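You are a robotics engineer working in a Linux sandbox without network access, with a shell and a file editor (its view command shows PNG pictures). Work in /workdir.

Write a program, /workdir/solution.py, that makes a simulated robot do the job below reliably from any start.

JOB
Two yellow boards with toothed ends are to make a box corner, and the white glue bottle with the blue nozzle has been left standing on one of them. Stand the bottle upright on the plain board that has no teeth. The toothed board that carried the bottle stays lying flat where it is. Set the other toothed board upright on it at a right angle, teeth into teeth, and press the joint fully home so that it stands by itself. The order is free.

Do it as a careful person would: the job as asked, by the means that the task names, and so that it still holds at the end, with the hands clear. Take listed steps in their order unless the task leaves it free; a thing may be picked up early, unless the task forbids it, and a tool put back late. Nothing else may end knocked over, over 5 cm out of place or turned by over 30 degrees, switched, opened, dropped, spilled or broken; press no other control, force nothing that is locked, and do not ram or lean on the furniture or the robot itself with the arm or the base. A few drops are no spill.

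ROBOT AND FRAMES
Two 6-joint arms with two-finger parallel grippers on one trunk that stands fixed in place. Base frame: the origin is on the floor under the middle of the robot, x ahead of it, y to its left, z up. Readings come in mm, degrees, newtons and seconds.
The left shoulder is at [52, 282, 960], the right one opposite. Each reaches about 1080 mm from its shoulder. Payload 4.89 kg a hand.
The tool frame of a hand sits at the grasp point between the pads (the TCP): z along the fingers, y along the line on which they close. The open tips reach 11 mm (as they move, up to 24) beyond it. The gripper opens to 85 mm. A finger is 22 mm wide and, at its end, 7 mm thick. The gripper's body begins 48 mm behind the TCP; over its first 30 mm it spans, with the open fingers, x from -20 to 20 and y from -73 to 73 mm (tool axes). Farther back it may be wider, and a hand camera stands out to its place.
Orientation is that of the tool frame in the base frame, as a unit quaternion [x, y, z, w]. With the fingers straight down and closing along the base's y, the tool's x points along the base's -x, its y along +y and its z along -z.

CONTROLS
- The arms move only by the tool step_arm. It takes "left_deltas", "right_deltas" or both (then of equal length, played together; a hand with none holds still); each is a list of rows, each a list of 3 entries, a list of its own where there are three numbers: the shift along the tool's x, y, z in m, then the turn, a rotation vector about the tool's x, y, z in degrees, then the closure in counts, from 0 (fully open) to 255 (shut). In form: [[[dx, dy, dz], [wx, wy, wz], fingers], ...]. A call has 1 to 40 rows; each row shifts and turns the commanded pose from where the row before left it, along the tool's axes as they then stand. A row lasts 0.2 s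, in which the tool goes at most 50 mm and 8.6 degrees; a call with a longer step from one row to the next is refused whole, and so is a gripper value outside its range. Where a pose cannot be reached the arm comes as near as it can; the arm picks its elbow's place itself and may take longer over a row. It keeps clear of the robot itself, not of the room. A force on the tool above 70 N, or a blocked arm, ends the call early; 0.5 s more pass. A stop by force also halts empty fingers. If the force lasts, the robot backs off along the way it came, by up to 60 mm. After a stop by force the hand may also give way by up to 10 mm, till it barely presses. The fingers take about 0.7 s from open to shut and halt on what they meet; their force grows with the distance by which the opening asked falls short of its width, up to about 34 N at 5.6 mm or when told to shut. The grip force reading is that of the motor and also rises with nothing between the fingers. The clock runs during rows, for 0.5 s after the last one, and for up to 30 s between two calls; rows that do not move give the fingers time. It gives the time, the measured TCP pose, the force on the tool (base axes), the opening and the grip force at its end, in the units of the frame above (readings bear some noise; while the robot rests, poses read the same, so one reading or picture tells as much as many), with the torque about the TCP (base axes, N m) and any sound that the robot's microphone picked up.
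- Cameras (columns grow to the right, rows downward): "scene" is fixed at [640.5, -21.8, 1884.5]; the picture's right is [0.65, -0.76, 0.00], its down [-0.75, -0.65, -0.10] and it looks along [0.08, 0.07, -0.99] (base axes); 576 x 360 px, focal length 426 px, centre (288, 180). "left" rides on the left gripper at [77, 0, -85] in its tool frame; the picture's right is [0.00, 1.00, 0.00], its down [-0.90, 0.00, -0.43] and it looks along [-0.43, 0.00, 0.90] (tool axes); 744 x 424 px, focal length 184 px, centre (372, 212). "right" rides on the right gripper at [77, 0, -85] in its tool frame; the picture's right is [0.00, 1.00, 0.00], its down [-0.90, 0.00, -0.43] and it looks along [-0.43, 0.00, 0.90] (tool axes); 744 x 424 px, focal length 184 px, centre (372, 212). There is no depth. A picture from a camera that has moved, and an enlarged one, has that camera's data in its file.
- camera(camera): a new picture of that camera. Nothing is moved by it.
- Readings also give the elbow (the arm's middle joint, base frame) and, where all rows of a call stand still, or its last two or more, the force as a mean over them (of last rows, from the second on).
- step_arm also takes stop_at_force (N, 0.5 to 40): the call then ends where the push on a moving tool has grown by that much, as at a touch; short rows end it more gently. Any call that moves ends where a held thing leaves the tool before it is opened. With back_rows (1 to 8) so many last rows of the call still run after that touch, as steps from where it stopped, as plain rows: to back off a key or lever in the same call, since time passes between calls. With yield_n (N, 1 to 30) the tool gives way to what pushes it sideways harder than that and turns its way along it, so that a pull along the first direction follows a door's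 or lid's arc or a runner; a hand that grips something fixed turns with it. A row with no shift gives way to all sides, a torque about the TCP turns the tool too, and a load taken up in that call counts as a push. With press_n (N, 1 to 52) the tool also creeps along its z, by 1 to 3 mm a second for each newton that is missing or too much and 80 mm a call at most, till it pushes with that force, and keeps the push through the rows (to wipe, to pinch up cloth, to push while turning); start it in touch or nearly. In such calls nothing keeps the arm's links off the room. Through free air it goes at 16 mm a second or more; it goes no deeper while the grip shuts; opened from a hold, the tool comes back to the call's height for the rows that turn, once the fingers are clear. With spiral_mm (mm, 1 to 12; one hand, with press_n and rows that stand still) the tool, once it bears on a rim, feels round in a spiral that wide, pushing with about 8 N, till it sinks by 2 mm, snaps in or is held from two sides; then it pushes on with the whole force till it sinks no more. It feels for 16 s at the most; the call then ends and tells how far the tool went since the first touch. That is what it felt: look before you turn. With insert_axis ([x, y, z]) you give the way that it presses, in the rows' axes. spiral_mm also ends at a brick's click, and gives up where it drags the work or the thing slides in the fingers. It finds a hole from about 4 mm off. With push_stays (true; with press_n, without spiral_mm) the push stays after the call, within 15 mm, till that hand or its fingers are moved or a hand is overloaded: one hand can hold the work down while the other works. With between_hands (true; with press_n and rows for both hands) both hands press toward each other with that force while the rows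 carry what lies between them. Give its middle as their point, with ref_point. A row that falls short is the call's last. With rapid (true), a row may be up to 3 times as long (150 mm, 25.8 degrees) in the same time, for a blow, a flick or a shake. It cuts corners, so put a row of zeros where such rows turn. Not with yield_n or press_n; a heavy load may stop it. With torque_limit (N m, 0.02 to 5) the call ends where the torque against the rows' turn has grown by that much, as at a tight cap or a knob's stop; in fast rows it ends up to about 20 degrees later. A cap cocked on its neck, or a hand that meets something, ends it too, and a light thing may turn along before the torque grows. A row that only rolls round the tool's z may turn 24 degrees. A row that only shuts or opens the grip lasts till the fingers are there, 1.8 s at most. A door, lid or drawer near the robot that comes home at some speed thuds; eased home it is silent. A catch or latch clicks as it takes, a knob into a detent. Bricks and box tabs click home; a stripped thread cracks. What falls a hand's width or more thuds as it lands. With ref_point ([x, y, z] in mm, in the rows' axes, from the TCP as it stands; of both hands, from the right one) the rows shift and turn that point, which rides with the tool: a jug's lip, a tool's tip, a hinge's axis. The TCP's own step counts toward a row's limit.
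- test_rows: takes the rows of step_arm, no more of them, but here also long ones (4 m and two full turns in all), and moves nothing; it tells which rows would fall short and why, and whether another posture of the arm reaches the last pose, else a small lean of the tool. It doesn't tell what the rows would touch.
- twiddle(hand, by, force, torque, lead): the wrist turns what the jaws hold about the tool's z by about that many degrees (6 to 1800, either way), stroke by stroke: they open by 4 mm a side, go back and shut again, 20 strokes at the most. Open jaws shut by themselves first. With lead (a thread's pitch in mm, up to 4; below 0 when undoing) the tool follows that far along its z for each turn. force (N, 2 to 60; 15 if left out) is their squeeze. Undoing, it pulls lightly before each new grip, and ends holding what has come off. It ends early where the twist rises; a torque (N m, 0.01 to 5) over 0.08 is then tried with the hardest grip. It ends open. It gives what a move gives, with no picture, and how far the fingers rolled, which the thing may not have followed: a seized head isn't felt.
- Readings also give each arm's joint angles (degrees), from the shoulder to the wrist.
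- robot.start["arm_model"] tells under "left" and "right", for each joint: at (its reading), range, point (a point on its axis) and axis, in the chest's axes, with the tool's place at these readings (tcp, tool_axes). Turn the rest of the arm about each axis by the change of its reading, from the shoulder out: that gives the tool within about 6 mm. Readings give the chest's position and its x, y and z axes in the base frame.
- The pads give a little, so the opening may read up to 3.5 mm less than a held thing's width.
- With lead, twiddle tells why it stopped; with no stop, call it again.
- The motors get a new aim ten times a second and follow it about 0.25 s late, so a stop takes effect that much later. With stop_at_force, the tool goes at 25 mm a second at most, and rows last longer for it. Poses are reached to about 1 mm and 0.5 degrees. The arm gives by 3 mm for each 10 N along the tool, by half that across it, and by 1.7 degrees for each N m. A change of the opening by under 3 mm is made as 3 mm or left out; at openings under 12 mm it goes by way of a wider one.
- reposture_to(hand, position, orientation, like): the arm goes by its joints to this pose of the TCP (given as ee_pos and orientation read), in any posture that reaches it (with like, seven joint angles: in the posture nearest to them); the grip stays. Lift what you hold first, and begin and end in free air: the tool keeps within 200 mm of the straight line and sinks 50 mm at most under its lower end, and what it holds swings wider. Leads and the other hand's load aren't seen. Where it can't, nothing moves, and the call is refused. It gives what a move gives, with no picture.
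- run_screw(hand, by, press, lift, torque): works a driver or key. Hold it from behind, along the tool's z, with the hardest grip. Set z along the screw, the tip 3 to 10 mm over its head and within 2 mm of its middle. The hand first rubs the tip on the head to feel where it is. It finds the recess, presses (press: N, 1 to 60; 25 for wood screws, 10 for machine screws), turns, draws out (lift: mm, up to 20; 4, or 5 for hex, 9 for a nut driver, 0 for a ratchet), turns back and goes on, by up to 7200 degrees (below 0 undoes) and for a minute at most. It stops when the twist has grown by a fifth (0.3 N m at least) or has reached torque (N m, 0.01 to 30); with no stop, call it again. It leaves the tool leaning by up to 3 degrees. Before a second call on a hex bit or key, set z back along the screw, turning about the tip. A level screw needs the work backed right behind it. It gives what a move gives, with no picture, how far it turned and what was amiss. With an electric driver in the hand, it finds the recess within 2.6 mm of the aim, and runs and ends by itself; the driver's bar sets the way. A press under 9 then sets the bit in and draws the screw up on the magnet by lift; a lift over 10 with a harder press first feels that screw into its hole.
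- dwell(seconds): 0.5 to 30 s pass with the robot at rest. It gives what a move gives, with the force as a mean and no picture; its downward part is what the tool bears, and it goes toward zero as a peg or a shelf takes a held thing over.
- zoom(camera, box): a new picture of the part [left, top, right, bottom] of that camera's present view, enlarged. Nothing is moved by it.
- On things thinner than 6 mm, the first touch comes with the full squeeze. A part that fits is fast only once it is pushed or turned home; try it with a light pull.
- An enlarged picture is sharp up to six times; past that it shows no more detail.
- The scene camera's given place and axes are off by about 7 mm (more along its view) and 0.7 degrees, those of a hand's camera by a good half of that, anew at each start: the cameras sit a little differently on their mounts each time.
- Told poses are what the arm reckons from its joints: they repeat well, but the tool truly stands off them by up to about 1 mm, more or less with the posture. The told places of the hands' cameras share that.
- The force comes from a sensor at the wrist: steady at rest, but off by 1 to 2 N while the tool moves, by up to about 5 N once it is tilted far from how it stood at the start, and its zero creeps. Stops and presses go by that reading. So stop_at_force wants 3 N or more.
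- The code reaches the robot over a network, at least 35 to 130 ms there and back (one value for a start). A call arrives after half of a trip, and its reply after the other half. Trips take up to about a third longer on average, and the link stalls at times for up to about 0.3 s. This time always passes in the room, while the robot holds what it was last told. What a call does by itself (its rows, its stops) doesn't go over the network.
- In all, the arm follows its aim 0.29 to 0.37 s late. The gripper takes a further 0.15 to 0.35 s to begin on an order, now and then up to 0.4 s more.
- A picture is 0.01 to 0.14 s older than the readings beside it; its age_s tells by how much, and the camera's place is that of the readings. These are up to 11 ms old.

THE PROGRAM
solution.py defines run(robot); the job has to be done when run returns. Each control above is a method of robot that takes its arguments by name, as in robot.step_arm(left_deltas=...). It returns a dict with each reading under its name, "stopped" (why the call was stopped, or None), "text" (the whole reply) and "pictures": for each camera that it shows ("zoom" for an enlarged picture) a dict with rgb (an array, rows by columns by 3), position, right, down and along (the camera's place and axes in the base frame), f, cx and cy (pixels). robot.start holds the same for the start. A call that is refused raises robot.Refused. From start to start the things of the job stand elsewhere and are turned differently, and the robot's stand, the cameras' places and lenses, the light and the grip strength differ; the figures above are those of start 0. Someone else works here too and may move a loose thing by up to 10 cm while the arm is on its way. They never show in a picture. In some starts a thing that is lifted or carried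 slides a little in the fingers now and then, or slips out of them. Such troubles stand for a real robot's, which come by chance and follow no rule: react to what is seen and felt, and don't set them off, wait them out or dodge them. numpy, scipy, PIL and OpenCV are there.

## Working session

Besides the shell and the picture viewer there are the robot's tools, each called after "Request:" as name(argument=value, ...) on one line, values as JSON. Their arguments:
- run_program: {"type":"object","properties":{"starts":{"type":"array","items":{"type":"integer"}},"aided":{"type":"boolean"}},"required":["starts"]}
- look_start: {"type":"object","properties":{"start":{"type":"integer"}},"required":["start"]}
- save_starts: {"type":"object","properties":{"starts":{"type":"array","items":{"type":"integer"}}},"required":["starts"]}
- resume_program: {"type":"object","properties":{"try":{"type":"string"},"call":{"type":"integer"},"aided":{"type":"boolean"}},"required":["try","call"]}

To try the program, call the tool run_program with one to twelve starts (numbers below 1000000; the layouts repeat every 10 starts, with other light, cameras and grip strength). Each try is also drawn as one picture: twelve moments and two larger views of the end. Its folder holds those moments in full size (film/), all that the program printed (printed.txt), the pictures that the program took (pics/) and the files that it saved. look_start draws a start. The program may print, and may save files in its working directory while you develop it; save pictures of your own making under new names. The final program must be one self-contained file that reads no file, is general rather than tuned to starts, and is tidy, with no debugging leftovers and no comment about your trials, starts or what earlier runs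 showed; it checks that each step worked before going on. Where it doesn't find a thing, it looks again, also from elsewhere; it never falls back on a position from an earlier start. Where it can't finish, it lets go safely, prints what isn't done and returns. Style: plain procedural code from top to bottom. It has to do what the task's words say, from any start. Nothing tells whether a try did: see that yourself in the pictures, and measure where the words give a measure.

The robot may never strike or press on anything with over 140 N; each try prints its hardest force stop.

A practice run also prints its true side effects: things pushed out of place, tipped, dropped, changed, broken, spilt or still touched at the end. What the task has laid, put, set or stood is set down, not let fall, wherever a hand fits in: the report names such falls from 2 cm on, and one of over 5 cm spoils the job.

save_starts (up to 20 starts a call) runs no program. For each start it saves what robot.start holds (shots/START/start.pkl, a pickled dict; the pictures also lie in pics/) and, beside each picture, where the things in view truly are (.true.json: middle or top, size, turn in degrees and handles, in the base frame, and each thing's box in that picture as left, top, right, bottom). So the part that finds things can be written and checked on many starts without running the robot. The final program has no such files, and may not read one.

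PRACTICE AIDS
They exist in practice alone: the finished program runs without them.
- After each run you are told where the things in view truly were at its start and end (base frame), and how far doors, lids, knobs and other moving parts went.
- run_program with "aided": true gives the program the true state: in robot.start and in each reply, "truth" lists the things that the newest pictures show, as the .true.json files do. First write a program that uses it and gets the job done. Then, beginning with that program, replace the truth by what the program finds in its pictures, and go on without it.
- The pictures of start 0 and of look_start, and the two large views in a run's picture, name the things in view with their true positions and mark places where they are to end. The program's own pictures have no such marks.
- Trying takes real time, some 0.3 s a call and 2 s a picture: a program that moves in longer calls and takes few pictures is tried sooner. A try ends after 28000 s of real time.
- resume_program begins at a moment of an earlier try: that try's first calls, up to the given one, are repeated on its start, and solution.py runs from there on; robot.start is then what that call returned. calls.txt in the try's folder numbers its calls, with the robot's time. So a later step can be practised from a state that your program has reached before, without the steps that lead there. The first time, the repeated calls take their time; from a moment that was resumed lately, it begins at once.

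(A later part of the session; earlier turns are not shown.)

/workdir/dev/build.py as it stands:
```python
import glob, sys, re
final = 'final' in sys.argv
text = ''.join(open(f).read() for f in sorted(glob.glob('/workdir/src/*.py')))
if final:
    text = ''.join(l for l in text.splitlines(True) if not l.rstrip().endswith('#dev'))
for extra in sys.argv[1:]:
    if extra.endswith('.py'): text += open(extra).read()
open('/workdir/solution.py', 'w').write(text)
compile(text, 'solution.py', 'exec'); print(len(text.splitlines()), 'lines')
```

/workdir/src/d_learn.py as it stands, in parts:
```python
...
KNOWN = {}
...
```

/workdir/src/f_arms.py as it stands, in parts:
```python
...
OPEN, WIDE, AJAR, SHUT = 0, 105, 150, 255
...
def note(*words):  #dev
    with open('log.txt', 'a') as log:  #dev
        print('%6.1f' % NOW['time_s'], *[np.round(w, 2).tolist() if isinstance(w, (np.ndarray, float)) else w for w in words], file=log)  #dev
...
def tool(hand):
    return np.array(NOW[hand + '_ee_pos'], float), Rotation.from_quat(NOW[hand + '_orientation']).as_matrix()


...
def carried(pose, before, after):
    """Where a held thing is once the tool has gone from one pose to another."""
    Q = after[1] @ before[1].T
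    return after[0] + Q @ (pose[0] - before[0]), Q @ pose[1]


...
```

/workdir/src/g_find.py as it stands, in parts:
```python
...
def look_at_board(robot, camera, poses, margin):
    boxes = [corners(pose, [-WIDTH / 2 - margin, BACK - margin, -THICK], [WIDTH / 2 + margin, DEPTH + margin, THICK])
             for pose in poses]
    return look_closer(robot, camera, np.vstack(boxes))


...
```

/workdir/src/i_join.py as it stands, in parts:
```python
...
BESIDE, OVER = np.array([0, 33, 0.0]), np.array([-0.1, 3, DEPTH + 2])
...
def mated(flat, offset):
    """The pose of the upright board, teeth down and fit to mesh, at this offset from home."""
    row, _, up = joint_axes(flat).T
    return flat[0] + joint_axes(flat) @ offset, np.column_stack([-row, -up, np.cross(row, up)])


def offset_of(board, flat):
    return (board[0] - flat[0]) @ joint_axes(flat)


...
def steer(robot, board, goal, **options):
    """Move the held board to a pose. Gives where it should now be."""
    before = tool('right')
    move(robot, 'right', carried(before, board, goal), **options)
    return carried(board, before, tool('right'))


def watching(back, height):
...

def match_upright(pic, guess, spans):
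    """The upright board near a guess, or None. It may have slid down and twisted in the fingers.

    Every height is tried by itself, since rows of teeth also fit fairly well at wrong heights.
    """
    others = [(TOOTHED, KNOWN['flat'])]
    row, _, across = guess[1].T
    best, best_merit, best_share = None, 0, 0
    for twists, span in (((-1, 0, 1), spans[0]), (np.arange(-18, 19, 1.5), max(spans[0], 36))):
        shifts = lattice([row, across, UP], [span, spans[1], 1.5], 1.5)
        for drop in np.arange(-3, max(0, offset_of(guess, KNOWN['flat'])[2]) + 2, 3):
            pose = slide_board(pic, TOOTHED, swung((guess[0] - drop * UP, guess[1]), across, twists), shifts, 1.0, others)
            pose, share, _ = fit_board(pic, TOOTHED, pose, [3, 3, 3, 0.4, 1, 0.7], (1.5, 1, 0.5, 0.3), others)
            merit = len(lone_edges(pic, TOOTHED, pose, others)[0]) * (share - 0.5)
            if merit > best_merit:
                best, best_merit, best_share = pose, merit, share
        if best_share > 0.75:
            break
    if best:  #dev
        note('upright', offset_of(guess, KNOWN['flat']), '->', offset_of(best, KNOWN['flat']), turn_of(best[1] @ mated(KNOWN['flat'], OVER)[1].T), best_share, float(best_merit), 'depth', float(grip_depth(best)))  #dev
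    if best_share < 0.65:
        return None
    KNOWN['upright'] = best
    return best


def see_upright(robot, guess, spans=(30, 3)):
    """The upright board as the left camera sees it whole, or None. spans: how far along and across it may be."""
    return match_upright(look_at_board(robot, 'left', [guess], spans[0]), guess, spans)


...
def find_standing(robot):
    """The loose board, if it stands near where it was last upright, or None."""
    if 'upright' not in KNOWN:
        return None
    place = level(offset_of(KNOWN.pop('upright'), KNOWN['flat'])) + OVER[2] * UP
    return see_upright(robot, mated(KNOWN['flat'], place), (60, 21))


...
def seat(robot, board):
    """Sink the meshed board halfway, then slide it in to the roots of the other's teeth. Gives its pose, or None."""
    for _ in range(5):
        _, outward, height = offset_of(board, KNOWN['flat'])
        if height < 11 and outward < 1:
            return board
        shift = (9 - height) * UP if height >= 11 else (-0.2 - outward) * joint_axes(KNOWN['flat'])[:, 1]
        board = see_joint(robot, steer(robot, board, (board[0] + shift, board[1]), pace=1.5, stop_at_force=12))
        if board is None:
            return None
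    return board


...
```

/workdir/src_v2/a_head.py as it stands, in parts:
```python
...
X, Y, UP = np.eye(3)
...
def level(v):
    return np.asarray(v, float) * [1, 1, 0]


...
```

```bash
cd /workdir && R=$(ls runs | tail -1 | cut -c1-3); python3 dev/scan.py $R; sed -n '/FAULT after/,$p' runs/${R}_start56/log.txt | cut -c1-170 | head -90
```

```text
025_start54  True True 234.2 surv 3 srch 2 sight 0.62 plain 0.82 bmis 0.24 [] up 0.68 nj 10 fl 0.91 [-0.17, 0.7, 0.04] ['99s z21:-20 x-2 r+0', '133s z21:-15 x+10 r-0', '155s z6:+6 x-6 r+0', '158s z23:+8 x-0 r+0', '175s z21:-20 x-0 r+0', '197s z9:-9 x-1 r-0', '202s z21:-21 x-0 r-0'] ['snap'] stops []
025_start56  True False 242.2 surv 3 srch 2 sight 0.81 plain 0.16 bmis 0.38 [] up 0.59 nj 10 fl 0.83 [-0.05, -0.63, 0.04] ['99s z21:-21 x-2 r-0', '136s z21:-20 x-6 r+1', '159s z1:-1 x+9 r+0', '161s z22:-21 x-2 r+0', '161s z22:-26 x-1 r-1', '176s z21:-22 x-0 r+0', '204s z21:-16 x+0 r+0', '215s z5:-5 x+0 r-0'] ['snap'] stops []
  91.2 FAULT after tip up
  92.5 move right [916.4, -84.3, 1063.4] off [1.0, 0.0, 46.0] [-0.0, 0.11, 0.0] F [0.4, 1.3, -1.0] w 18.9 stopped in row 3 (right hand): the force on the tool changed by 
  94.0 move right [916.5, -84.3, 1063.4] off [0.1, 0.0, 0.0] [0.0, 0.0, 0.0] F [0.3, 1.4, 2.0] w 50.6 
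  96.1 move right [873.8, -84.6, 1178.2] off [-0.6, -0.19, -0.03] [-0.0, 0.04, 0.0] F [-0.4, 1.0, 2.1] w 50.6 
  98.9 move right [619.6, -250.1, 1199.0] off [-0.4, -0.1, -1.0] [0.09, -0.29, 0.14] F [0.7, 0.6, 1.7] w 50.6 
  98.9 upright [-167.83, 33.0, 21.05] -> [-170.29, 32.11, -0.4] [0.03, -0.11, 0.14] 0.89 148.0 depth -125.98
 103.7 move right [917.5, -86.6, 1167.0] off [0.33, -1.12, -0.86] [-0.06, 0.44, -0.17] F [0.4, 0.8, 2.1] w 85.1 
 109.0 move right [918.1, -84.5, 1058.7] off [0.93, 0.98, 0.84] [0.17, -0.28, 0.17] F [0.2, 1.5, 1.9] w 85.1 
 110.8 move right [918.0, -84.5, 1058.8] off [-0.1, 0.0, 0.1] [0.06, -0.0, 0.15] F [0.0, 1.5, 2.2] w 18.9 
 111.8 move right [918.3, -84.3, 1060.6] off [0.3, 0.2, -2.2] [-0.06, 0.0, -0.15] F [0.3, 1.3, -1.8] w 18.9 
 111.8 upright [-170.59, 32.1, 1.4] -> [-170.78, 32.36, 0.98] [-0.13, -0.27, 0.18] 0.91 154.5 depth 14.64
 114.1 move right [861.7, -84.9, 1065.0] off [-0.54, -0.09, 1.46] [-0.25, -0.02, -0.12] F [0.3, 0.9, -1.8] w 18.9 
 114.1 upright [-113.37, 33.46, 5.41] -> [-112.27, 32.56, 6.23] [-0.26, 0.12, -0.19] 0.87 107.0 depth 15.46
 116.6 move right [805.1, -86.2, 1062.2] off [-0.09, -0.37, -0.52] [0.1, -0.03, -0.16] F [-0.9, 1.8, -1.8] w 18.9 
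 116.6 upright [-56.14, 32.84, 3.45] -> [-56.06, 32.59, 3.55] [0.16, 0.38, -0.21] 0.88 81.0 depth 15.54
 118.9 move right [747.7, -85.8, 1063.5] off [-0.15, 0.19, 0.87] [0.04, -0.13, 0.36] F [0.1, 1.4, -1.6] w 18.9 
 118.9 upright [-0.27, 32.68, 4.87] -> [-0.41, 32.97, 5.18] [0.01, -0.44, 0.32] 0.86 64.86 depth 15.87
 120.7 move right [747.8, -85.3, 1059.0] off [0.1, 0.5, 43.5] [-0.15, -0.11, 0.06] F [0.2, 1.2, -0.6] w 18.9 stopped in row 4 (right hand): the force on the tool changed 
 122.0 move right [747.6, -85.7, 1059.1] off [-0.2, -0.4, 0.1] [0.0, 0.0, 0.0] F [0.4, 0.6, 1.4] w 35.5 
 122.0 upright [-0.85, 32.94, 0.69] -> [-0.74, 32.77, -0.02] [-0.17, 0.02, 0.33] 0.88 65.5 depth 15.06
 125.2 move right [747.9, -85.7, 1044.0] off [-0.2, -0.04, -0.15] [0.23, 0.12, -0.09] F [-0.9, 0.8, -0.4] w 35.5 
 126.7 move right [748.0, -85.6, 1044.3] off [0.1, 0.1, 0.3] [-0.34, 0.23, 0.0] F [-0.5, 0.5, -0.2] w 18.9 
 126.7 upright [-0.74, 32.77, -0.02] -> [-0.74, 32.93, 0.05] [-0.13, -0.0, 0.31] 0.85 61.15 depth 29.93
 128.0 move right [748.0, -85.8, 1067.5] off [0.0, -0.2, 0.2] [0.0, 0.0, -0.0] F [-0.5, -0.2, -4.0] w 18.9 
 129.1 move right [744.7, -56.0, 1064.7] off [0.28, 0.05, -0.59] [0.32, -0.12, -0.27] F [-0.7, -0.2, -3.1] w 18.9 
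 129.1 FAULT on top of teeth
 130.3 move right [745.1, -56.2, 1063.3] off [0.4, -0.2, 46.6] [0.0, 0.0, 0.0] F [-1.0, 0.0, -2.9] w 18.9 stopped in row 3 (right hand): the force on the tool changed by 
 131.8 move right [745.1, -56.2, 1063.4] off [0.0, 0.0, 0.1] [0.0, 0.0, 0.0] F [-0.7, 0.2, 0.3] w 50.6 
 133.9 move right [744.9, -56.5, 1178.5] off [-0.44, 0.06, 0.27] [0.0, 0.0, 0.0] F [-1.5, 1.0, -0.1] w 50.6 
 136.2 move right [620.7, -250.6, 1200.1] off [0.7, -0.6, 0.1] [-0.41, 0.04, 0.26] F [0.0, 1.3, 1.4] w 50.6 
 136.2 upright [-0.74, 32.93, 21.05] -> [-7.11, 22.33, 0.98] [0.03, 0.53, -0.1] 0.67 18.5 depth -123.87
 151.7 move right [756.0, -75.0, 1156.2] off [-0.21, 0.36, 1.05] [0.34, -0.23, -0.01] F [-0.6, 0.6, 0.1] w 85.1 
 157.2 move right [756.3, -74.4, 1046.2] off [0.09, 0.96, 1.05] [0.12, 0.34, -0.01] F [-0.5, 1.1, -0.5] w 85.1 
 158.9 move right [756.0, -73.9, 1046.7] off [-0.3, 0.5, 0.5] [0.69, -0.0, 0.11] F [-1.5, 2.3, 0.9] w 19.5 
 158.9 upright [-7.11, 22.33, 0.98] -> [2.13, 19.25, -0.44] [0.06, 0.29, -0.1] 0.9 23.5 depth 26.99
 158.9 joint [2.46, 19.04, -0.72] flat [747.77, -53.11, 878.99] 0.91
 161.2 move right [756.3, -73.9, 1069.6] off [0.3, 0.0, -0.87] [-0.46, -0.11, -0.11] F [-0.6, 0.5, -4.6] w 19.5 
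 161.2 upright [1.82, 20.36, 22.15] -> [0.19, 17.07, 1.21] [-0.41, 0.13, -0.25] 0.59 7.66 depth 6.08
 161.2 upright [1.82, 20.36, 22.15] -> [1.16, 20.99, -3.36] [-0.4, -0.61, -0.26] 0.63 7.5 depth 1.62
 169.5 move right [756.3, -74.3, 1028.0] off [0.0, -0.4, 6.4] [0.0, 0.0, 0.0] F [-0.8, 0.0, -2.7] w 19.5 stopped in row 16 (right hand): the force on the tool changed by 
 171.0 move right [756.3, -74.3, 1028.0] off [0.0, 0.0, 0.0] [0.0, 0.0, 0.0] F [-0.7, 0.1, 0.4] w 49.9 
 173.3 move right [756.4, -73.9, 1178.6] off [-0.14, 0.76, 0.09] [0.0, 0.0, 0.0] F [-0.7, 0.1, 0.0] w 49.9 
 175.6 move right [619.6, -250.1, 1200.5] off [-0.4, -0.1, 0.5] [-0.36, 0.04, 0.04] F [-0.1, 1.6, 1.9] w 49.9 
 175.6 upright [2.46, 19.04, 21.05] -> [2.17, 20.53, -1.28] [-0.04, 0.02, -0.0] 0.92 26.0 depth -127.23
 179.6 move right [746.3, -73.7, 1152.9] off [0.74, -0.17, -0.28] [0.11, -0.11, -0.13] F [-0.6, 0.5, -0.7] w 85.1 
 184.9 move right [745.5, -73.7, 1043.7] off [-0.06, -0.17, 0.52] [-0.11, 0.57, -0.13] F [-0.4, 0.8, 0.4] w 85.1 
 186.6 move right [745.4, -73.6, 1043.7] off [-0.1, 0.1, 0.0] [0.0, 0.0, 0.0] F [-0.9, 0.8, 1.5] w 18.9 
 186.6 upright [2.17, 20.53, -1.28] -> [2.14, 20.19, -0.13] [-0.02, -0.05, -0.04] 0.88 29.5 depth 30.63
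 186.6 joint [2.06, 20.23, -0.16] flat [747.71, -53.07, 879.02] 0.87
 188.4 move right [745.3, -73.6, 1066.4] off [-0.1, 0.0, -0.51] [-0.0, -0.0, -0.0] F [-0.7, -0.1, -4.4] w 18.9 
 188.4 upright [2.16, 20.23, 22.54] -> [2.11, 20.08, 22.84] [-0.04, -0.23, -0.02] 0.87 90.0 depth 30.94
 188.4 joint [2.1, 20.78, 22.84] flat [747.7, -52.38, 879.02] 0.89
 191.2 move right [747.5, -54.9, 1067.2] off [-0.04, 0.93, 0.59] [-0.0, 0.0, -0.0] F [-0.6, -0.4, -3.6] w 18.9 
 191.2 upright [-0.06, 2.07, 23.64] -> [-0.07, 2.19, 23.64] [-0.01, -0.3, -0.0] 0.84 83.0 depth 30.94
 191.2 joint [-0.1, 1.55, 23.74] flat [747.66, -53.02, 878.92] 0.83
 193.2 move right [747.5, -57.4, 1064.8] off [0.01, -1.05, 0.29] [-0.0, -0.0, 0.0] F [-0.7, 1.4, -4.1] w 18.9 
 193.2 upright [-0.11, 4.05, 21.34] -> [-0.29, 3.88, 21.54] [-0.0, -0.35, 0.01] 0.88 88.12 depth 31.13
 193.2 joint [-0.28, 3.88, 21.52] flat [747.67, -53.02, 878.94] 0.84
 195.9 move right [747.4, -57.5, 1059.8] off [-0.1, -0.1, 0.0] [-0.0, -0.0, -0.0] F [-0.4, 0.5, -3.7] w 18.9 
 195.9 upright [-0.18, 3.98, 16.52] -> [-0.35, 3.92, 15.9] [0.07, -0.22, -0.01] 0.84 58.5 depth 30.51
 195.9 joint [-0.32, 4.64, 15.89] flat [747.7, -52.3, 878.95] 0.84
 195.9 FAULT meshed
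 198.6 move right [747.7, -56.8, 1043.8] off [0.3, 0.7, 32.0] [-0.11, 0.0, 0.0] F [-0.3, 0.5, -2.4] w 18.9 stopped in row 8 (right hand): the force on the tool changed by
 200.1 move right [747.7, -56.7, 1043.8] off [0.0, 0.1, 0.0] [0.11, -0.0, -0.0] F [0.1, 0.5, 0.1] w 50.6 
 202.2 move right [747.9, -56.5, 1178.6] off [-0.4, 0.08, 0.12] [-0.0, -0.11, 0.0] F [0.0, 0.2, -0.2] w 50.6 
 204.5 move right [620.1, -251.2, 1199.3] off [0.1, -1.2, -0.7] [0.22, -0.18, 0.05] F [0.2, 1.1, 2.0] w 50.6 
 204.5 upright [-0.32, 4.64, 21.05] -> [-0.11, 4.67, 4.61] [-0.0, 0.01, -0.01] 0.9 37.5 depth -120.27
 208.2 move right [747.2, -56.4, 1158.2] off [-0.61, 0.59, -0.84] [-0.34, -0.23, -0.07] F [-1.5, -0.2, -0.5] w 85.1 
 213.5 move right [746.7, -56.4, 1048.0] off [-1.11, 0.59, -1.04] [-0.11, 0.23, -0.07] F [-0.7, 0.7, 0.7] w 85.1 
 215.3 move right [746.4, -56.9, 1048.4] off [-0.3, -0.5, 0.4] [0.34, -0.12, -0.0] F [-0.9, 0.4, 1.4] w 18.9 
 215.3 upright [-0.11, 4.67, 4.61] -> [0.02, 4.42, 0.06] [-0.01, -0.02, -0.03] 0.94 28.31 depth 26.08
 215.3 joint [0.05, 3.64, 0.02] flat [747.73, -53.08, 878.99] 0.98
 217.2 move right [746.5, -53.3, 1048.7] off [0.09, -0.24, 0.3] [-0.11, 0.0, 0.0] F [-0.5, -0.6, 0.0] w 18.9 
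 217.2 upright [-0.04, 0.38, 0.32] -> [-0.06, 1.0, 0.11] [-0.14, -0.02, -0.04] 0.98 29.76 depth 25.87
 217.2 joint [-0.06, 1.06, 0.13] flat [747.73, -53.02, 878.97] 0.97
 218.7 move right [746.8, -52.1, 1048.6] off [0.3, -0.06, -0.1] [-0.34, 0.0, -0.11] F [-2.2, -1.3, 0.0] w 18.9 
 218.7 upright [-0.35, 0.88, 0.04] -> [-0.25, 0.89, 0.12] [-0.5, -0.04, -0.25] 1.0 31.0 depth 25.95
 218.7 joint [-0.29, 0.84, 0.14] flat [747.69, -53.07, 878.94] 1.0
 223.1 heard: snap
 223.1 move right [747.0, -52.2, 1037.2] off [0.2, -0.1, 12.6] [0.46, -0.57, 0.12] F [-1.2, -3.7, 22.7] w 18.9 
 224.9 move right [747.0, -52.3, 1037.3] off [0.0, -0.1, 0.1] [0.0, 0.0, 0.0] F [-0.2, 1.4, -0.1] w 50.6 
 226.0 move right [747.3, -52.1, 1027.3] off [-0.38, 0.97, -13.12] [0.12, 0.57, 0.49] F [-0.7, 0.3, -0.2] w 50.6 
 229.2 move right [748.9, -52.6, 1027.1] off [1.22, 0.47, 26.68] [-0.11, -0.23, 0.37] F [2.4, 1.1, 3.9] w 50.6 stopped in row 13 (right hand): the force on the tool chang
 231.1 move right [746.3, -53.0, 1108.6] off [-1.38, 0.07, -0.82] [0.23, 0.46, -0.55] F [-2.0, 0.3, -0.4] w 50.6 
 231.1 upright [0.0, -0.0, 9.0] -> [-0.29, -0.63, -0.0] [0.01, -0.0, 0.01] 1.0 31.0 depth -34.18
 231.1 joint [-0.05, -0.63, 0.04] flat [747.94, -53.07, 878.91] 1.0
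 231.1 FAULT home
 232.4 move right [746.4, -53.0, 1108.5] off [0.1, 0.0, -0.1] [0.0, 0.0, 0.0] F [-1.6, 0.4, -0.6] w 50.6 
 234.1 move right [746.6, -52.3, 1178.7] off [-0.28, 0.94, 0.27] [0.0, 0.0, 0.0] F [-0.9, 0.4, 0.4] w 50.6 
 236.4 move right [621.0, -250.3, 1200.2] off [1.0, -0.3, 0.2] [-0.22, -0.07, -0.05] F [-0.8, 1.3, 1.6] w 50.6 
```

```bash
cd /workdir && grep -E "upright|FAULT" runs/025_start54/log.txt | sed -n 7,14p | cut -c1-150; python3 - <<'E'
s=open('src/i_join.py').read()
s=s.replace("""    move(robot, 'right', carried(before, board, goal), **options)
    return carried(board, before, tool('right'))
""","""    move(robot, 'right', carried(before, board, goal), **options)
    KNOWN['upright'] = carried(board, before, tool('right'))
    return KNOWN['upright']
""")
s=s.replace("def match_upright(pic, guess, spans):","def match_upright(pic, guess, spans, least=0.65):")
s=s.replace("    if best_share < 0.65:\n","    if best_share < least:\n")
s=s.replace("""    place = level(offset_of(KNOWN.pop('upright'), KNOWN['flat'])) + OVER[2] * UP
    return see_upright(robot, mated(KNOWN['flat'], place), (60, 21))
""","""    guess = mated(KNOWN['flat'], level(offset_of(KNOWN['upright'], KNOWN['flat'])) + OVER[2] * UP)
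    return match_upright(look_at_board(robot, 'left', [guess], 75), guess, (75, 33), least=0.73)
""")
s=s.replace("    for _ in range(5):\n        standing","    for _ in range(6):\n        standing")
open('src/i_join.py','w').write(s)
E
cat > dev/f2.py <<'E'


_count = {}
def _first(name):
    _count[name] = _count.get(name, 0) + 1
    return _count[name]
_move, _mesh = move, mesh_teeth
def move(robot, hand, *poses, **options):
    if len(poses) == 19 and _first('tip') == 1:
        _move(robot, hand, *poses[:7])
        note('FAULT drop in tip up')
        _move(robot, hand, grip=OPEN)
        p, R = tool(hand)
        _move(robot, hand, (p - 45 * R[:, 2], R))
        _move(robot, hand, grip=SHUT)
        return False
    return _move(robot, hand, *poses, **options)
def mesh_teeth(robot, board):
    n = _first('mesh')
    if n == 1:
        board = steer(robot, board, (board[0] + 23 * UP, board[1]))
        board = steer(robot, board, mated(KNOWN['flat'], OVER + 3 * X))
        note('FAULT on top of teeth'); return None
    return _mesh(robot, board)
E
python3 dev/build.py dev/f2.py
```

```text
 120.5 upright [-0.41, 32.04, 0.16] -> [-0.46, 31.92, 0.29] [0.1, -0.01, 0.02] 0.93 71.5 depth 15.16
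 124.8 upright [-0.46, 31.92, 0.29] -> [-0.34, 32.03, 0.2] [0.08, -0.04, 0.03] 0.97 77.5 depth 29.87
 127.1 FAULT on top of teeth
 133.4 upright [-0.34, 32.03, 21.05] -> [9.4, 18.73, 5.62] [-0.02, -0.14, -0.05] 0.72 28.28 depth -119.95
 155.2 upright [9.4, 18.73, 5.62] -> [3.19, 17.88, 11.35] [-0.02, 0.01, -0.06] 0.68 30.0 depth 35.32
 158.1 upright [4.43, 19.26, 23.03] -> [3.94, 18.4, 30.86] [-0.45, 0.06, -0.2] 0.98 118.5 depth 43.15
 160.8 upright [-1.37, 3.21, 22.13] -> [-0.91, 3.4, 22.32] [-0.47, -0.02, -0.16] 0.96 112.0 depth 43.34
 162.7 upright [-0.19, 3.8, 21.15] -> [-0.42, 3.74, 21.09] [-0.03, -0.26, 0.35] 0.98 111.5 depth 43.28
1238 lines
```

Request:
run_program(starts=[55,56])

```text
start 55: the program ran to its end; ended at 422 s after 176 calls; force stops 0; side effects: none; picture: runs/026_start55/film.png
truly, at the start (base frame, mm): glue bottle middle [710.0, -20.0, 976.0], turned -90.0 degrees; uncut blank middle [745.0, 256.0, 879.0], turned 89.0 degrees; yellow pine side board middle [697.0, -60.0, 879.0], turned -90.0 degrees
truly, at the end (base frame, mm): glue bottle middle [749.0, 256.0, 976.0], turned -74.0 degrees; uncut blank middle [745.0, 256.0, 879.0], turned 89.0 degrees; yellow pine side board middle [697.0, -60.0, 879.0], turned -90.0 degrees; yellow pine end board middle [877.0, -248.0, 879.0], turned 87.0 degrees
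Not done: the toothed boards are not joined.

start 56: the program ran to its end; ended at 239 s after 150 calls; force stops 0; side effects: none; picture: runs/026_start56/film.png
truly, at the start (base frame, mm): glue bottle middle [760.0, 80.0, 976.0], turned -90.0 degrees; uncut blank middle [863.0, 329.0, 879.0], turned 109.0 degrees; yellow pine side board middle [747.0, 40.0, 879.0], turned -90.0 degrees
truly, at the end (base frame, mm): glue bottle middle [860.0, 328.0, 976.0], turned -64.0 degrees; uncut blank middle [863.0, 329.0, 879.0], turned 109.0 degrees; yellow pine side board middle [747.0, 40.0, 879.0], turned -90.0 degrees; yellow pine end board middle [748.0, -53.0, 973.0], turned -90.0 degrees
```

```bash
cd /workdir && R=$(ls runs | tail -1 | cut -c1-3); python3 dev/scan.py $R; sed -n '/FAULT drop/,$p' runs/${R}_start56/log.txt | cut -c1-160 | head -32;  sed -n '/FAULT on top/,$p' runs/${R}_start56/log.txt | cut -c1-160 | head -14
```

```text
026_start55  True False 421.9 surv 3 srch 3 sight 0.45 plain 0.85 bmis 0.24 [] up 0.00 nj 0 fl 0.00  [] [] stops []
026_start56  True True 238.7 surv 3 srch 3 sight 0.25 plain 0.18 bmis 0.59 [] up 0.82 nj 7 fl 0.82 [-0.09, 0.35, 0.17] ['192s z21:-3 x+0 r+0'] ['snap'] stops []
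  89.1 FAULT drop in tip up
  90.8 move right [915.4, -257.6, 975.3] off [0.4, -0.1, -0.4] [0.06, 0.14, -0.04] F [0.8, 2.1, 0.1] w 85.1 
  92.1 move right [883.5, -284.1, 992.1] off [-0.06, 0.91, 0.66] [0.03, -0.13, -0.07] F [0.3, 3.0, 2.1] w 85.1 
  94.0 move right [883.5, -284.0, 992.0] off [0.0, 0.1, -0.1] [0.13, 0.03, -0.05] F [0.5, 2.5, 2.4] w 0.0 
  95.7 move right [883.5, -283.9, 992.0] off [0.0, 0.1, 0.0] [0.0, 0.0, 0.0] F [0.1, 2.8, 2.2] w 49.9 
  98.6 move right [841.0, -321.3, 1177.7] off [0.07, -0.89, -0.4] [0.0, 0.0, 0.0] F [0.5, 2.4, 1.8] w 49.9 
 101.3 move right [619.4, -250.4, 1200.0] off [-0.6, -0.4, 0.0] [-0.14, -0.07, 0.09] F [0.4, 1.2, 0.8] w 49.9 
 132.4 move right [620.3, -249.4, 1200.0] off [0.3, 0.6, 0.0] [-0.14, -0.07, 0.09] F [0.0, 0.7, 0.3] w 49.9 
 132.4 sight right loose 0.25 0.24 [893.93, -106.34, 880.35] est [915.28, -89.93, 879.0] 89.9 1.0 mount [1.02, 1.5, 1.11, -0.1, 0.15, 0.26]
 132.4 search right loose 0.56 [914.0, -108.0, 878.58] 0.99 [916.12, -107.16, 877.29] 79.75 1.0
 137.2 move left [748.2, 117.2, 1218.5] off [0.3, 0.06, -0.08] [0.03, -0.15, -0.09] F [0.8, 1.8, 1.6] w 85.1 
 137.2 sight left flat 0.95 0.85 [747.16, -52.6, 878.3] est [747.51, -52.78, 878.58] -90.13 1.0 mount [-0.17, 4.01, 2.18, -0.24, -0.25, 0.25]
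 140.0 move left [747.0, 25.1, 1028.4] off [-0.69, -0.12, -0.18] [0.03, 0.0, -0.13] F [0.7, 2.3, 1.2] w 85.1 
 140.0 sight left flat 0.92 0.68 [747.67, -53.23, 878.34] est [747.52, -52.79, 878.58] -90.12 1.0 mount [-0.22, 3.92, 2.15, -0.25, -0.25, 0.26]
 143.4 move right [874.8, -214.8, 1027.7] off [-0.4, 0.01, -0.8] [0.07, 0.34, -0.38] F [-0.6, 0.3, 1.2] w 49.9 
 143.4 sight right loose 1.0 1.0 [914.31, -106.84, 879.67] est [914.29, -107.26, 879.02] 79.87 1.0 mount [0.99, 1.41, 1.05, -0.1, 0.17, 0.27]
 147.2 move right [812.7, -336.3, 1048.6] off [0.14, -0.9, -0.42] [0.22, -0.12, 0.29] F [0.4, 0.6, 2.4] w 49.9 
 147.2 sight right loose 0.98 0.85 [914.22, -107.59, 879.46] est [914.11, -107.4, 879.24] 79.89 1.0 mount [1.13, 1.37, 0.93, -0.1, 0.16, 0.26]
 151.6 move right [849.6, -352.0, 999.0] off [-0.5, 0.44, -0.24] [-0.18, 0.0, 0.1] F [-1.5, 2.3, 3.1] w 49.9 
 151.6 sight right loose 0.97 0.91 [914.51, -107.17, 878.93] est [914.15, -107.36, 879.23] 79.87 1.0 mount [1.31, 1.36, 0.83, -0.11, 0.13, 0.26]
 157.9 move right [874.6, -331.7, 879.3] off [0.44, -0.41, 0.07] [-0.18, 0.0, 0.11] F [-0.8, 2.6, 3.4] w 49.9 
 160.8 move right [882.9, -286.5, 879.9] off [0.83, 0.49, 0.67] [0.25, -0.22, -0.25] F [-0.2, 2.0, 2.9] w 49.9 
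 160.8 leftview [0.76, -0.9, -1.34] 0.89
 162.9 move right [882.9, -286.7, 879.8] off [0.0, -0.2, -0.1] [0.0, 0.0, 0.0] F [-1.6, 1.4, 2.6] w 18.9 
 167.6 move right [916.5, -98.0, 1066.2] off [-0.09, 0.02, 0.93] [0.01, 0.07, 0.01] F [0.3, 1.2, -1.8] w 18.9 
 167.6 upright [-168.04, 45.24, 5.46] -> [-168.62, 43.55, 4.86] [0.12, 0.04, -10.6] 0.89 141.5 depth 12.83
 170.0 move right [860.4, -93.5, 1064.5] off [0.04, 0.39, -0.74] [0.12, 0.05, -0.16] F [0.4, 0.8, -1.7] w 18.9 
 170.0 upright [-112.28, 39.28, 3.2] -> [-113.55, 39.96, 1.63] [0.13, -0.11, -0.02] 0.88 102.5 depth 11.27
 172.3 move right [804.6, -90.1, 1066.9] off [0.62, -0.63, 0.1] [-0.13, -0.07, 0.0] F [0.2, 1.5, -2.1] w 18.9 
 172.3 upright [-57.61, 37.51, 4.07] -> [-57.22, 38.06, 4.34] [-0.11, 0.17, 0.09] 0.88 82.0 depth 11.54
 174.7 move right [746.3, -85.1, 1066.8] off [-0.56, 0.16, 0.27] [-0.11, 0.17, 0.09] F [0.2, 0.5, -1.3] w 18.9 
 174.7 upright [1.09, 33.19, 4.27] -> [0.92, 33.53, 4.48] [-0.16, -0.03, 0.09] 0.89 70.5 depth 11.75
 185.2 FAULT on top of teeth
 186.4 move right [744.2, -55.6, 1062.9] off [0.2, 0.0, 45.9] [-0.11, 0.11, 0.12] F [-0.3, 0.5, -3.7] w 18.9 stopped in row 3 (right hand): the force on the too
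 187.9 move right [744.2, -55.6, 1063.0] off [0.0, 0.0, 0.1] [0.0, 0.0, 0.0] F [-0.5, 0.5, 0.7] w 50.6 
 190.0 move right [744.0, -56.4, 1178.7] off [-0.2, -0.32, 0.57] [0.0, 0.0, -0.11] F [0.1, 0.4, 0.9] w 50.6 
 192.3 move right [619.8, -249.7, 1199.7] off [-0.2, 0.3, -0.3] [0.22, -0.07, 0.05] F [-0.3, 1.5, 1.7] w 50.6 
 192.3 upright [2.39, 2.16, 21.05] -> [2.6, 2.55, 17.83] [-0.03, 0.09, 0.05] 0.91 53.5 depth -107.59
 196.6 move right [746.6, -55.7, 1169.8] off [1.55, -0.48, -2.11] [-0.23, 0.23, -0.26] F [-0.2, 0.3, -0.7] w 85.1 
 201.9 move right [744.0, -55.3, 1063.3] off [-1.05, -0.08, 1.39] [-0.11, 0.11, -0.26] F [-0.8, 1.1, 0.0] w 85.1 
 203.7 move right [744.0, -55.2, 1063.4] off [0.0, 0.1, 0.1] [0.0, 0.0, 0.23] F [-0.4, 0.7, 0.0] w 19.2 
 203.7 upright [2.6, 2.55, 17.83] -> [2.75, 2.14, 18.75] [-0.01, 0.04, 0.11] 0.82 70.0 depth 29.43
 203.7 joint [3.06, 2.19, 18.86] flat [747.79, -52.7, 878.49] 0.85
 205.3 move right [744.2, -55.2, 1065.9] off [0.2, 0.0, -1.69] [0.0, 0.11, 0.11] F [-0.1, 0.2, -4.3] w 18.9 
 205.3 upright [3.19, 2.19, 21.36] -> [3.08, 2.18, 21.8] [0.0, -0.05, 0.13] 0.85 85.0 depth 29.86
 205.3 joint [3.06, 2.08, 21.75] flat [747.76, -52.8, 878.53] 0.82
```

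```bash
cd /workdir && sed -n '/FAULT drop/,$p' runs/026_start55/log.txt | cut -c1-260 | sed -n 7,32p
```

```text
  97.8 move right [864.6, -370.7, 879.3] off [0.0, 0.0, 0.0] [0.0, 0.0, 0.0] F [-4.3, -1.1, 2.1] w 50.5 
 101.8 move right [823.4, -412.9, 1179.8] off [1.07, 0.38, 0.74] [-0.12, 0.14, 0.07] F [-4.3, -1.1, 1.5] w 50.5 
 105.5 move right [619.7, -250.7, 1199.8] off [-0.3, -0.7, -0.2] [0.11, -0.07, 0.02] F [-1.7, 0.2, 0.9] w 50.5 
 134.8 move right [620.4, -249.8, 1199.8] off [0.4, 0.2, -0.2] [0.11, -0.07, 0.02] F [-1.6, -0.2, 0.9] w 50.5 
 134.8 sight right loose 0.45 0.45 [885.78, -172.04, 874.98] est [865.86, -188.88, 878.51] 90.13 -1.0 mount [-0.17, -1.9, -1.17, 0.07, -0.35, 0.21]
 134.8 search right loose 0.34 [884.0, -156.0, 879.54] 0.88 [884.01, -154.58, 878.1] 86.72 1.0
 139.4 move left [696.9, 15.8, 1219.4] off [-0.35, -0.5, -0.12] [-0.15, -0.03, 0.14] F [0.5, 1.5, -3.5] w 84.7 
 139.4 sight left flat 0.98 0.85 [697.32, -153.75, 879.32] est [697.35, -153.7, 879.52] -89.97 1.0 mount [-0.82, -2.39, -8.41, -0.04, -0.04, 0.14]
 142.2 move left [696.3, -75.2, 1029.3] off [-1.0, 0.5, -0.22] [0.38, -0.1, -0.09] F [1.3, 1.5, -2.6] w 84.7 
 142.2 sight left flat 0.95 0.76 [697.13, -154.31, 879.94] est [697.32, -153.71, 879.59] -89.96 1.0 mount [-0.77, -2.61, -8.51, -0.06, -0.04, 0.13]
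 146.0 move right [856.0, -266.8, 1027.1] off [-1.42, -1.08, -1.07] [-0.26, 0.29, -0.01] F [-0.9, 0.2, 0.9] w 50.5 
 146.0 sight right loose 0.96 0.96 [884.09, -154.7, 878.77] est [883.95, -154.56, 878.69] 86.7 1.0 mount [-0.16, -1.85, -1.15, 0.06, -0.35, 0.22]
 149.7 move right [810.3, -393.1, 1049.4] off [0.21, 0.08, 0.71] [0.02, 0.03, -0.04] F [-2.3, 0.2, 1.4] w 50.5 
 149.7 sight right loose 0.87 0.75 [882.61, -154.45, 878.81] est [883.53, -154.42, 878.67] 86.7 1.0 mount [0.01, -1.83, -1.03, 0.07, -0.37, 0.22]
 154.2 move right [848.7, -405.0, 999.1] off [-0.33, 0.32, 0.43] [-0.19, 0.17, -0.01] F [-4.0, -1.0, 2.1] w 50.5 
 154.2 sight right loose 0.8 0.75 [882.35, -154.22, 877.84] est [883.29, -154.27, 878.4] 86.74 1.0 mount [0.15, -2.0, -0.88, 0.05, -0.37, 0.21]
 160.6 move right [870.4, -382.0, 878.3] off [0.05, -0.62, -0.1] [0.4, -0.09, -0.05] F [-4.6, -1.3, 2.2] w 50.5 
 162.4 move right [871.5, -365.2, 878.8] off [-1.41, -28.75, 0.4] [-0.07, -0.15, -0.16] F [-3.9, -2.8, 1.8] w 50.9 stopped in row 6 (right hand): the force on the tool changed by as much as was asked; the commanded pose now l
 163.3 move right [871.4, -365.2, 878.8] off [-0.1, 0.0, 0.0] [0.14, 0.11, -0.03] F [-4.4, -2.2, 1.8] w 50.9 
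 167.4 move right [826.3, -405.4, 1178.3] off [-0.2, -0.41, -0.8] [0.0, 0.0, 0.0] F [-4.4, -1.4, 1.8] w 50.5 
 171.2 move right [619.4, -250.2, 1199.9] off [-0.6, -0.2, -0.1] [-0.14, -0.07, 0.09] F [-1.2, 0.1, 0.9] w 50.5 
 201.4 move right [620.9, -249.6, 1199.8] off [0.9, 0.4, -0.2] [-0.14, -0.07, 0.09] F [-0.8, 0.2, 0.6] w 50.5 
 201.4 sight right loose 0.91 0.82 [884.0, -154.51, 878.32] est [883.4, -154.32, 878.36] 86.74 1.0 mount [0.1, -1.99, -0.86, 0.06, -0.36, 0.21]
 204.2 move left [696.8, 16.6, 1219.5] off [-0.46, 0.26, -0.07] [-0.23, -0.11, 0.17] F [0.9, 1.8, -2.7] w 84.7 
 204.2 sight left flat 0.98 0.87 [697.33, -153.91, 879.33] est [697.36, -153.67, 879.57] -89.96 1.0 mount [-0.77, -2.65, -8.59, -0.07, -0.03, 0.12]
 207.0 move left [697.1, -75.0, 1029.1] off [-0.21, 0.67, -0.47] [-0.15, 0.08, -0.06] F [0.9, 1.9, -2.6] w 84.7 
```

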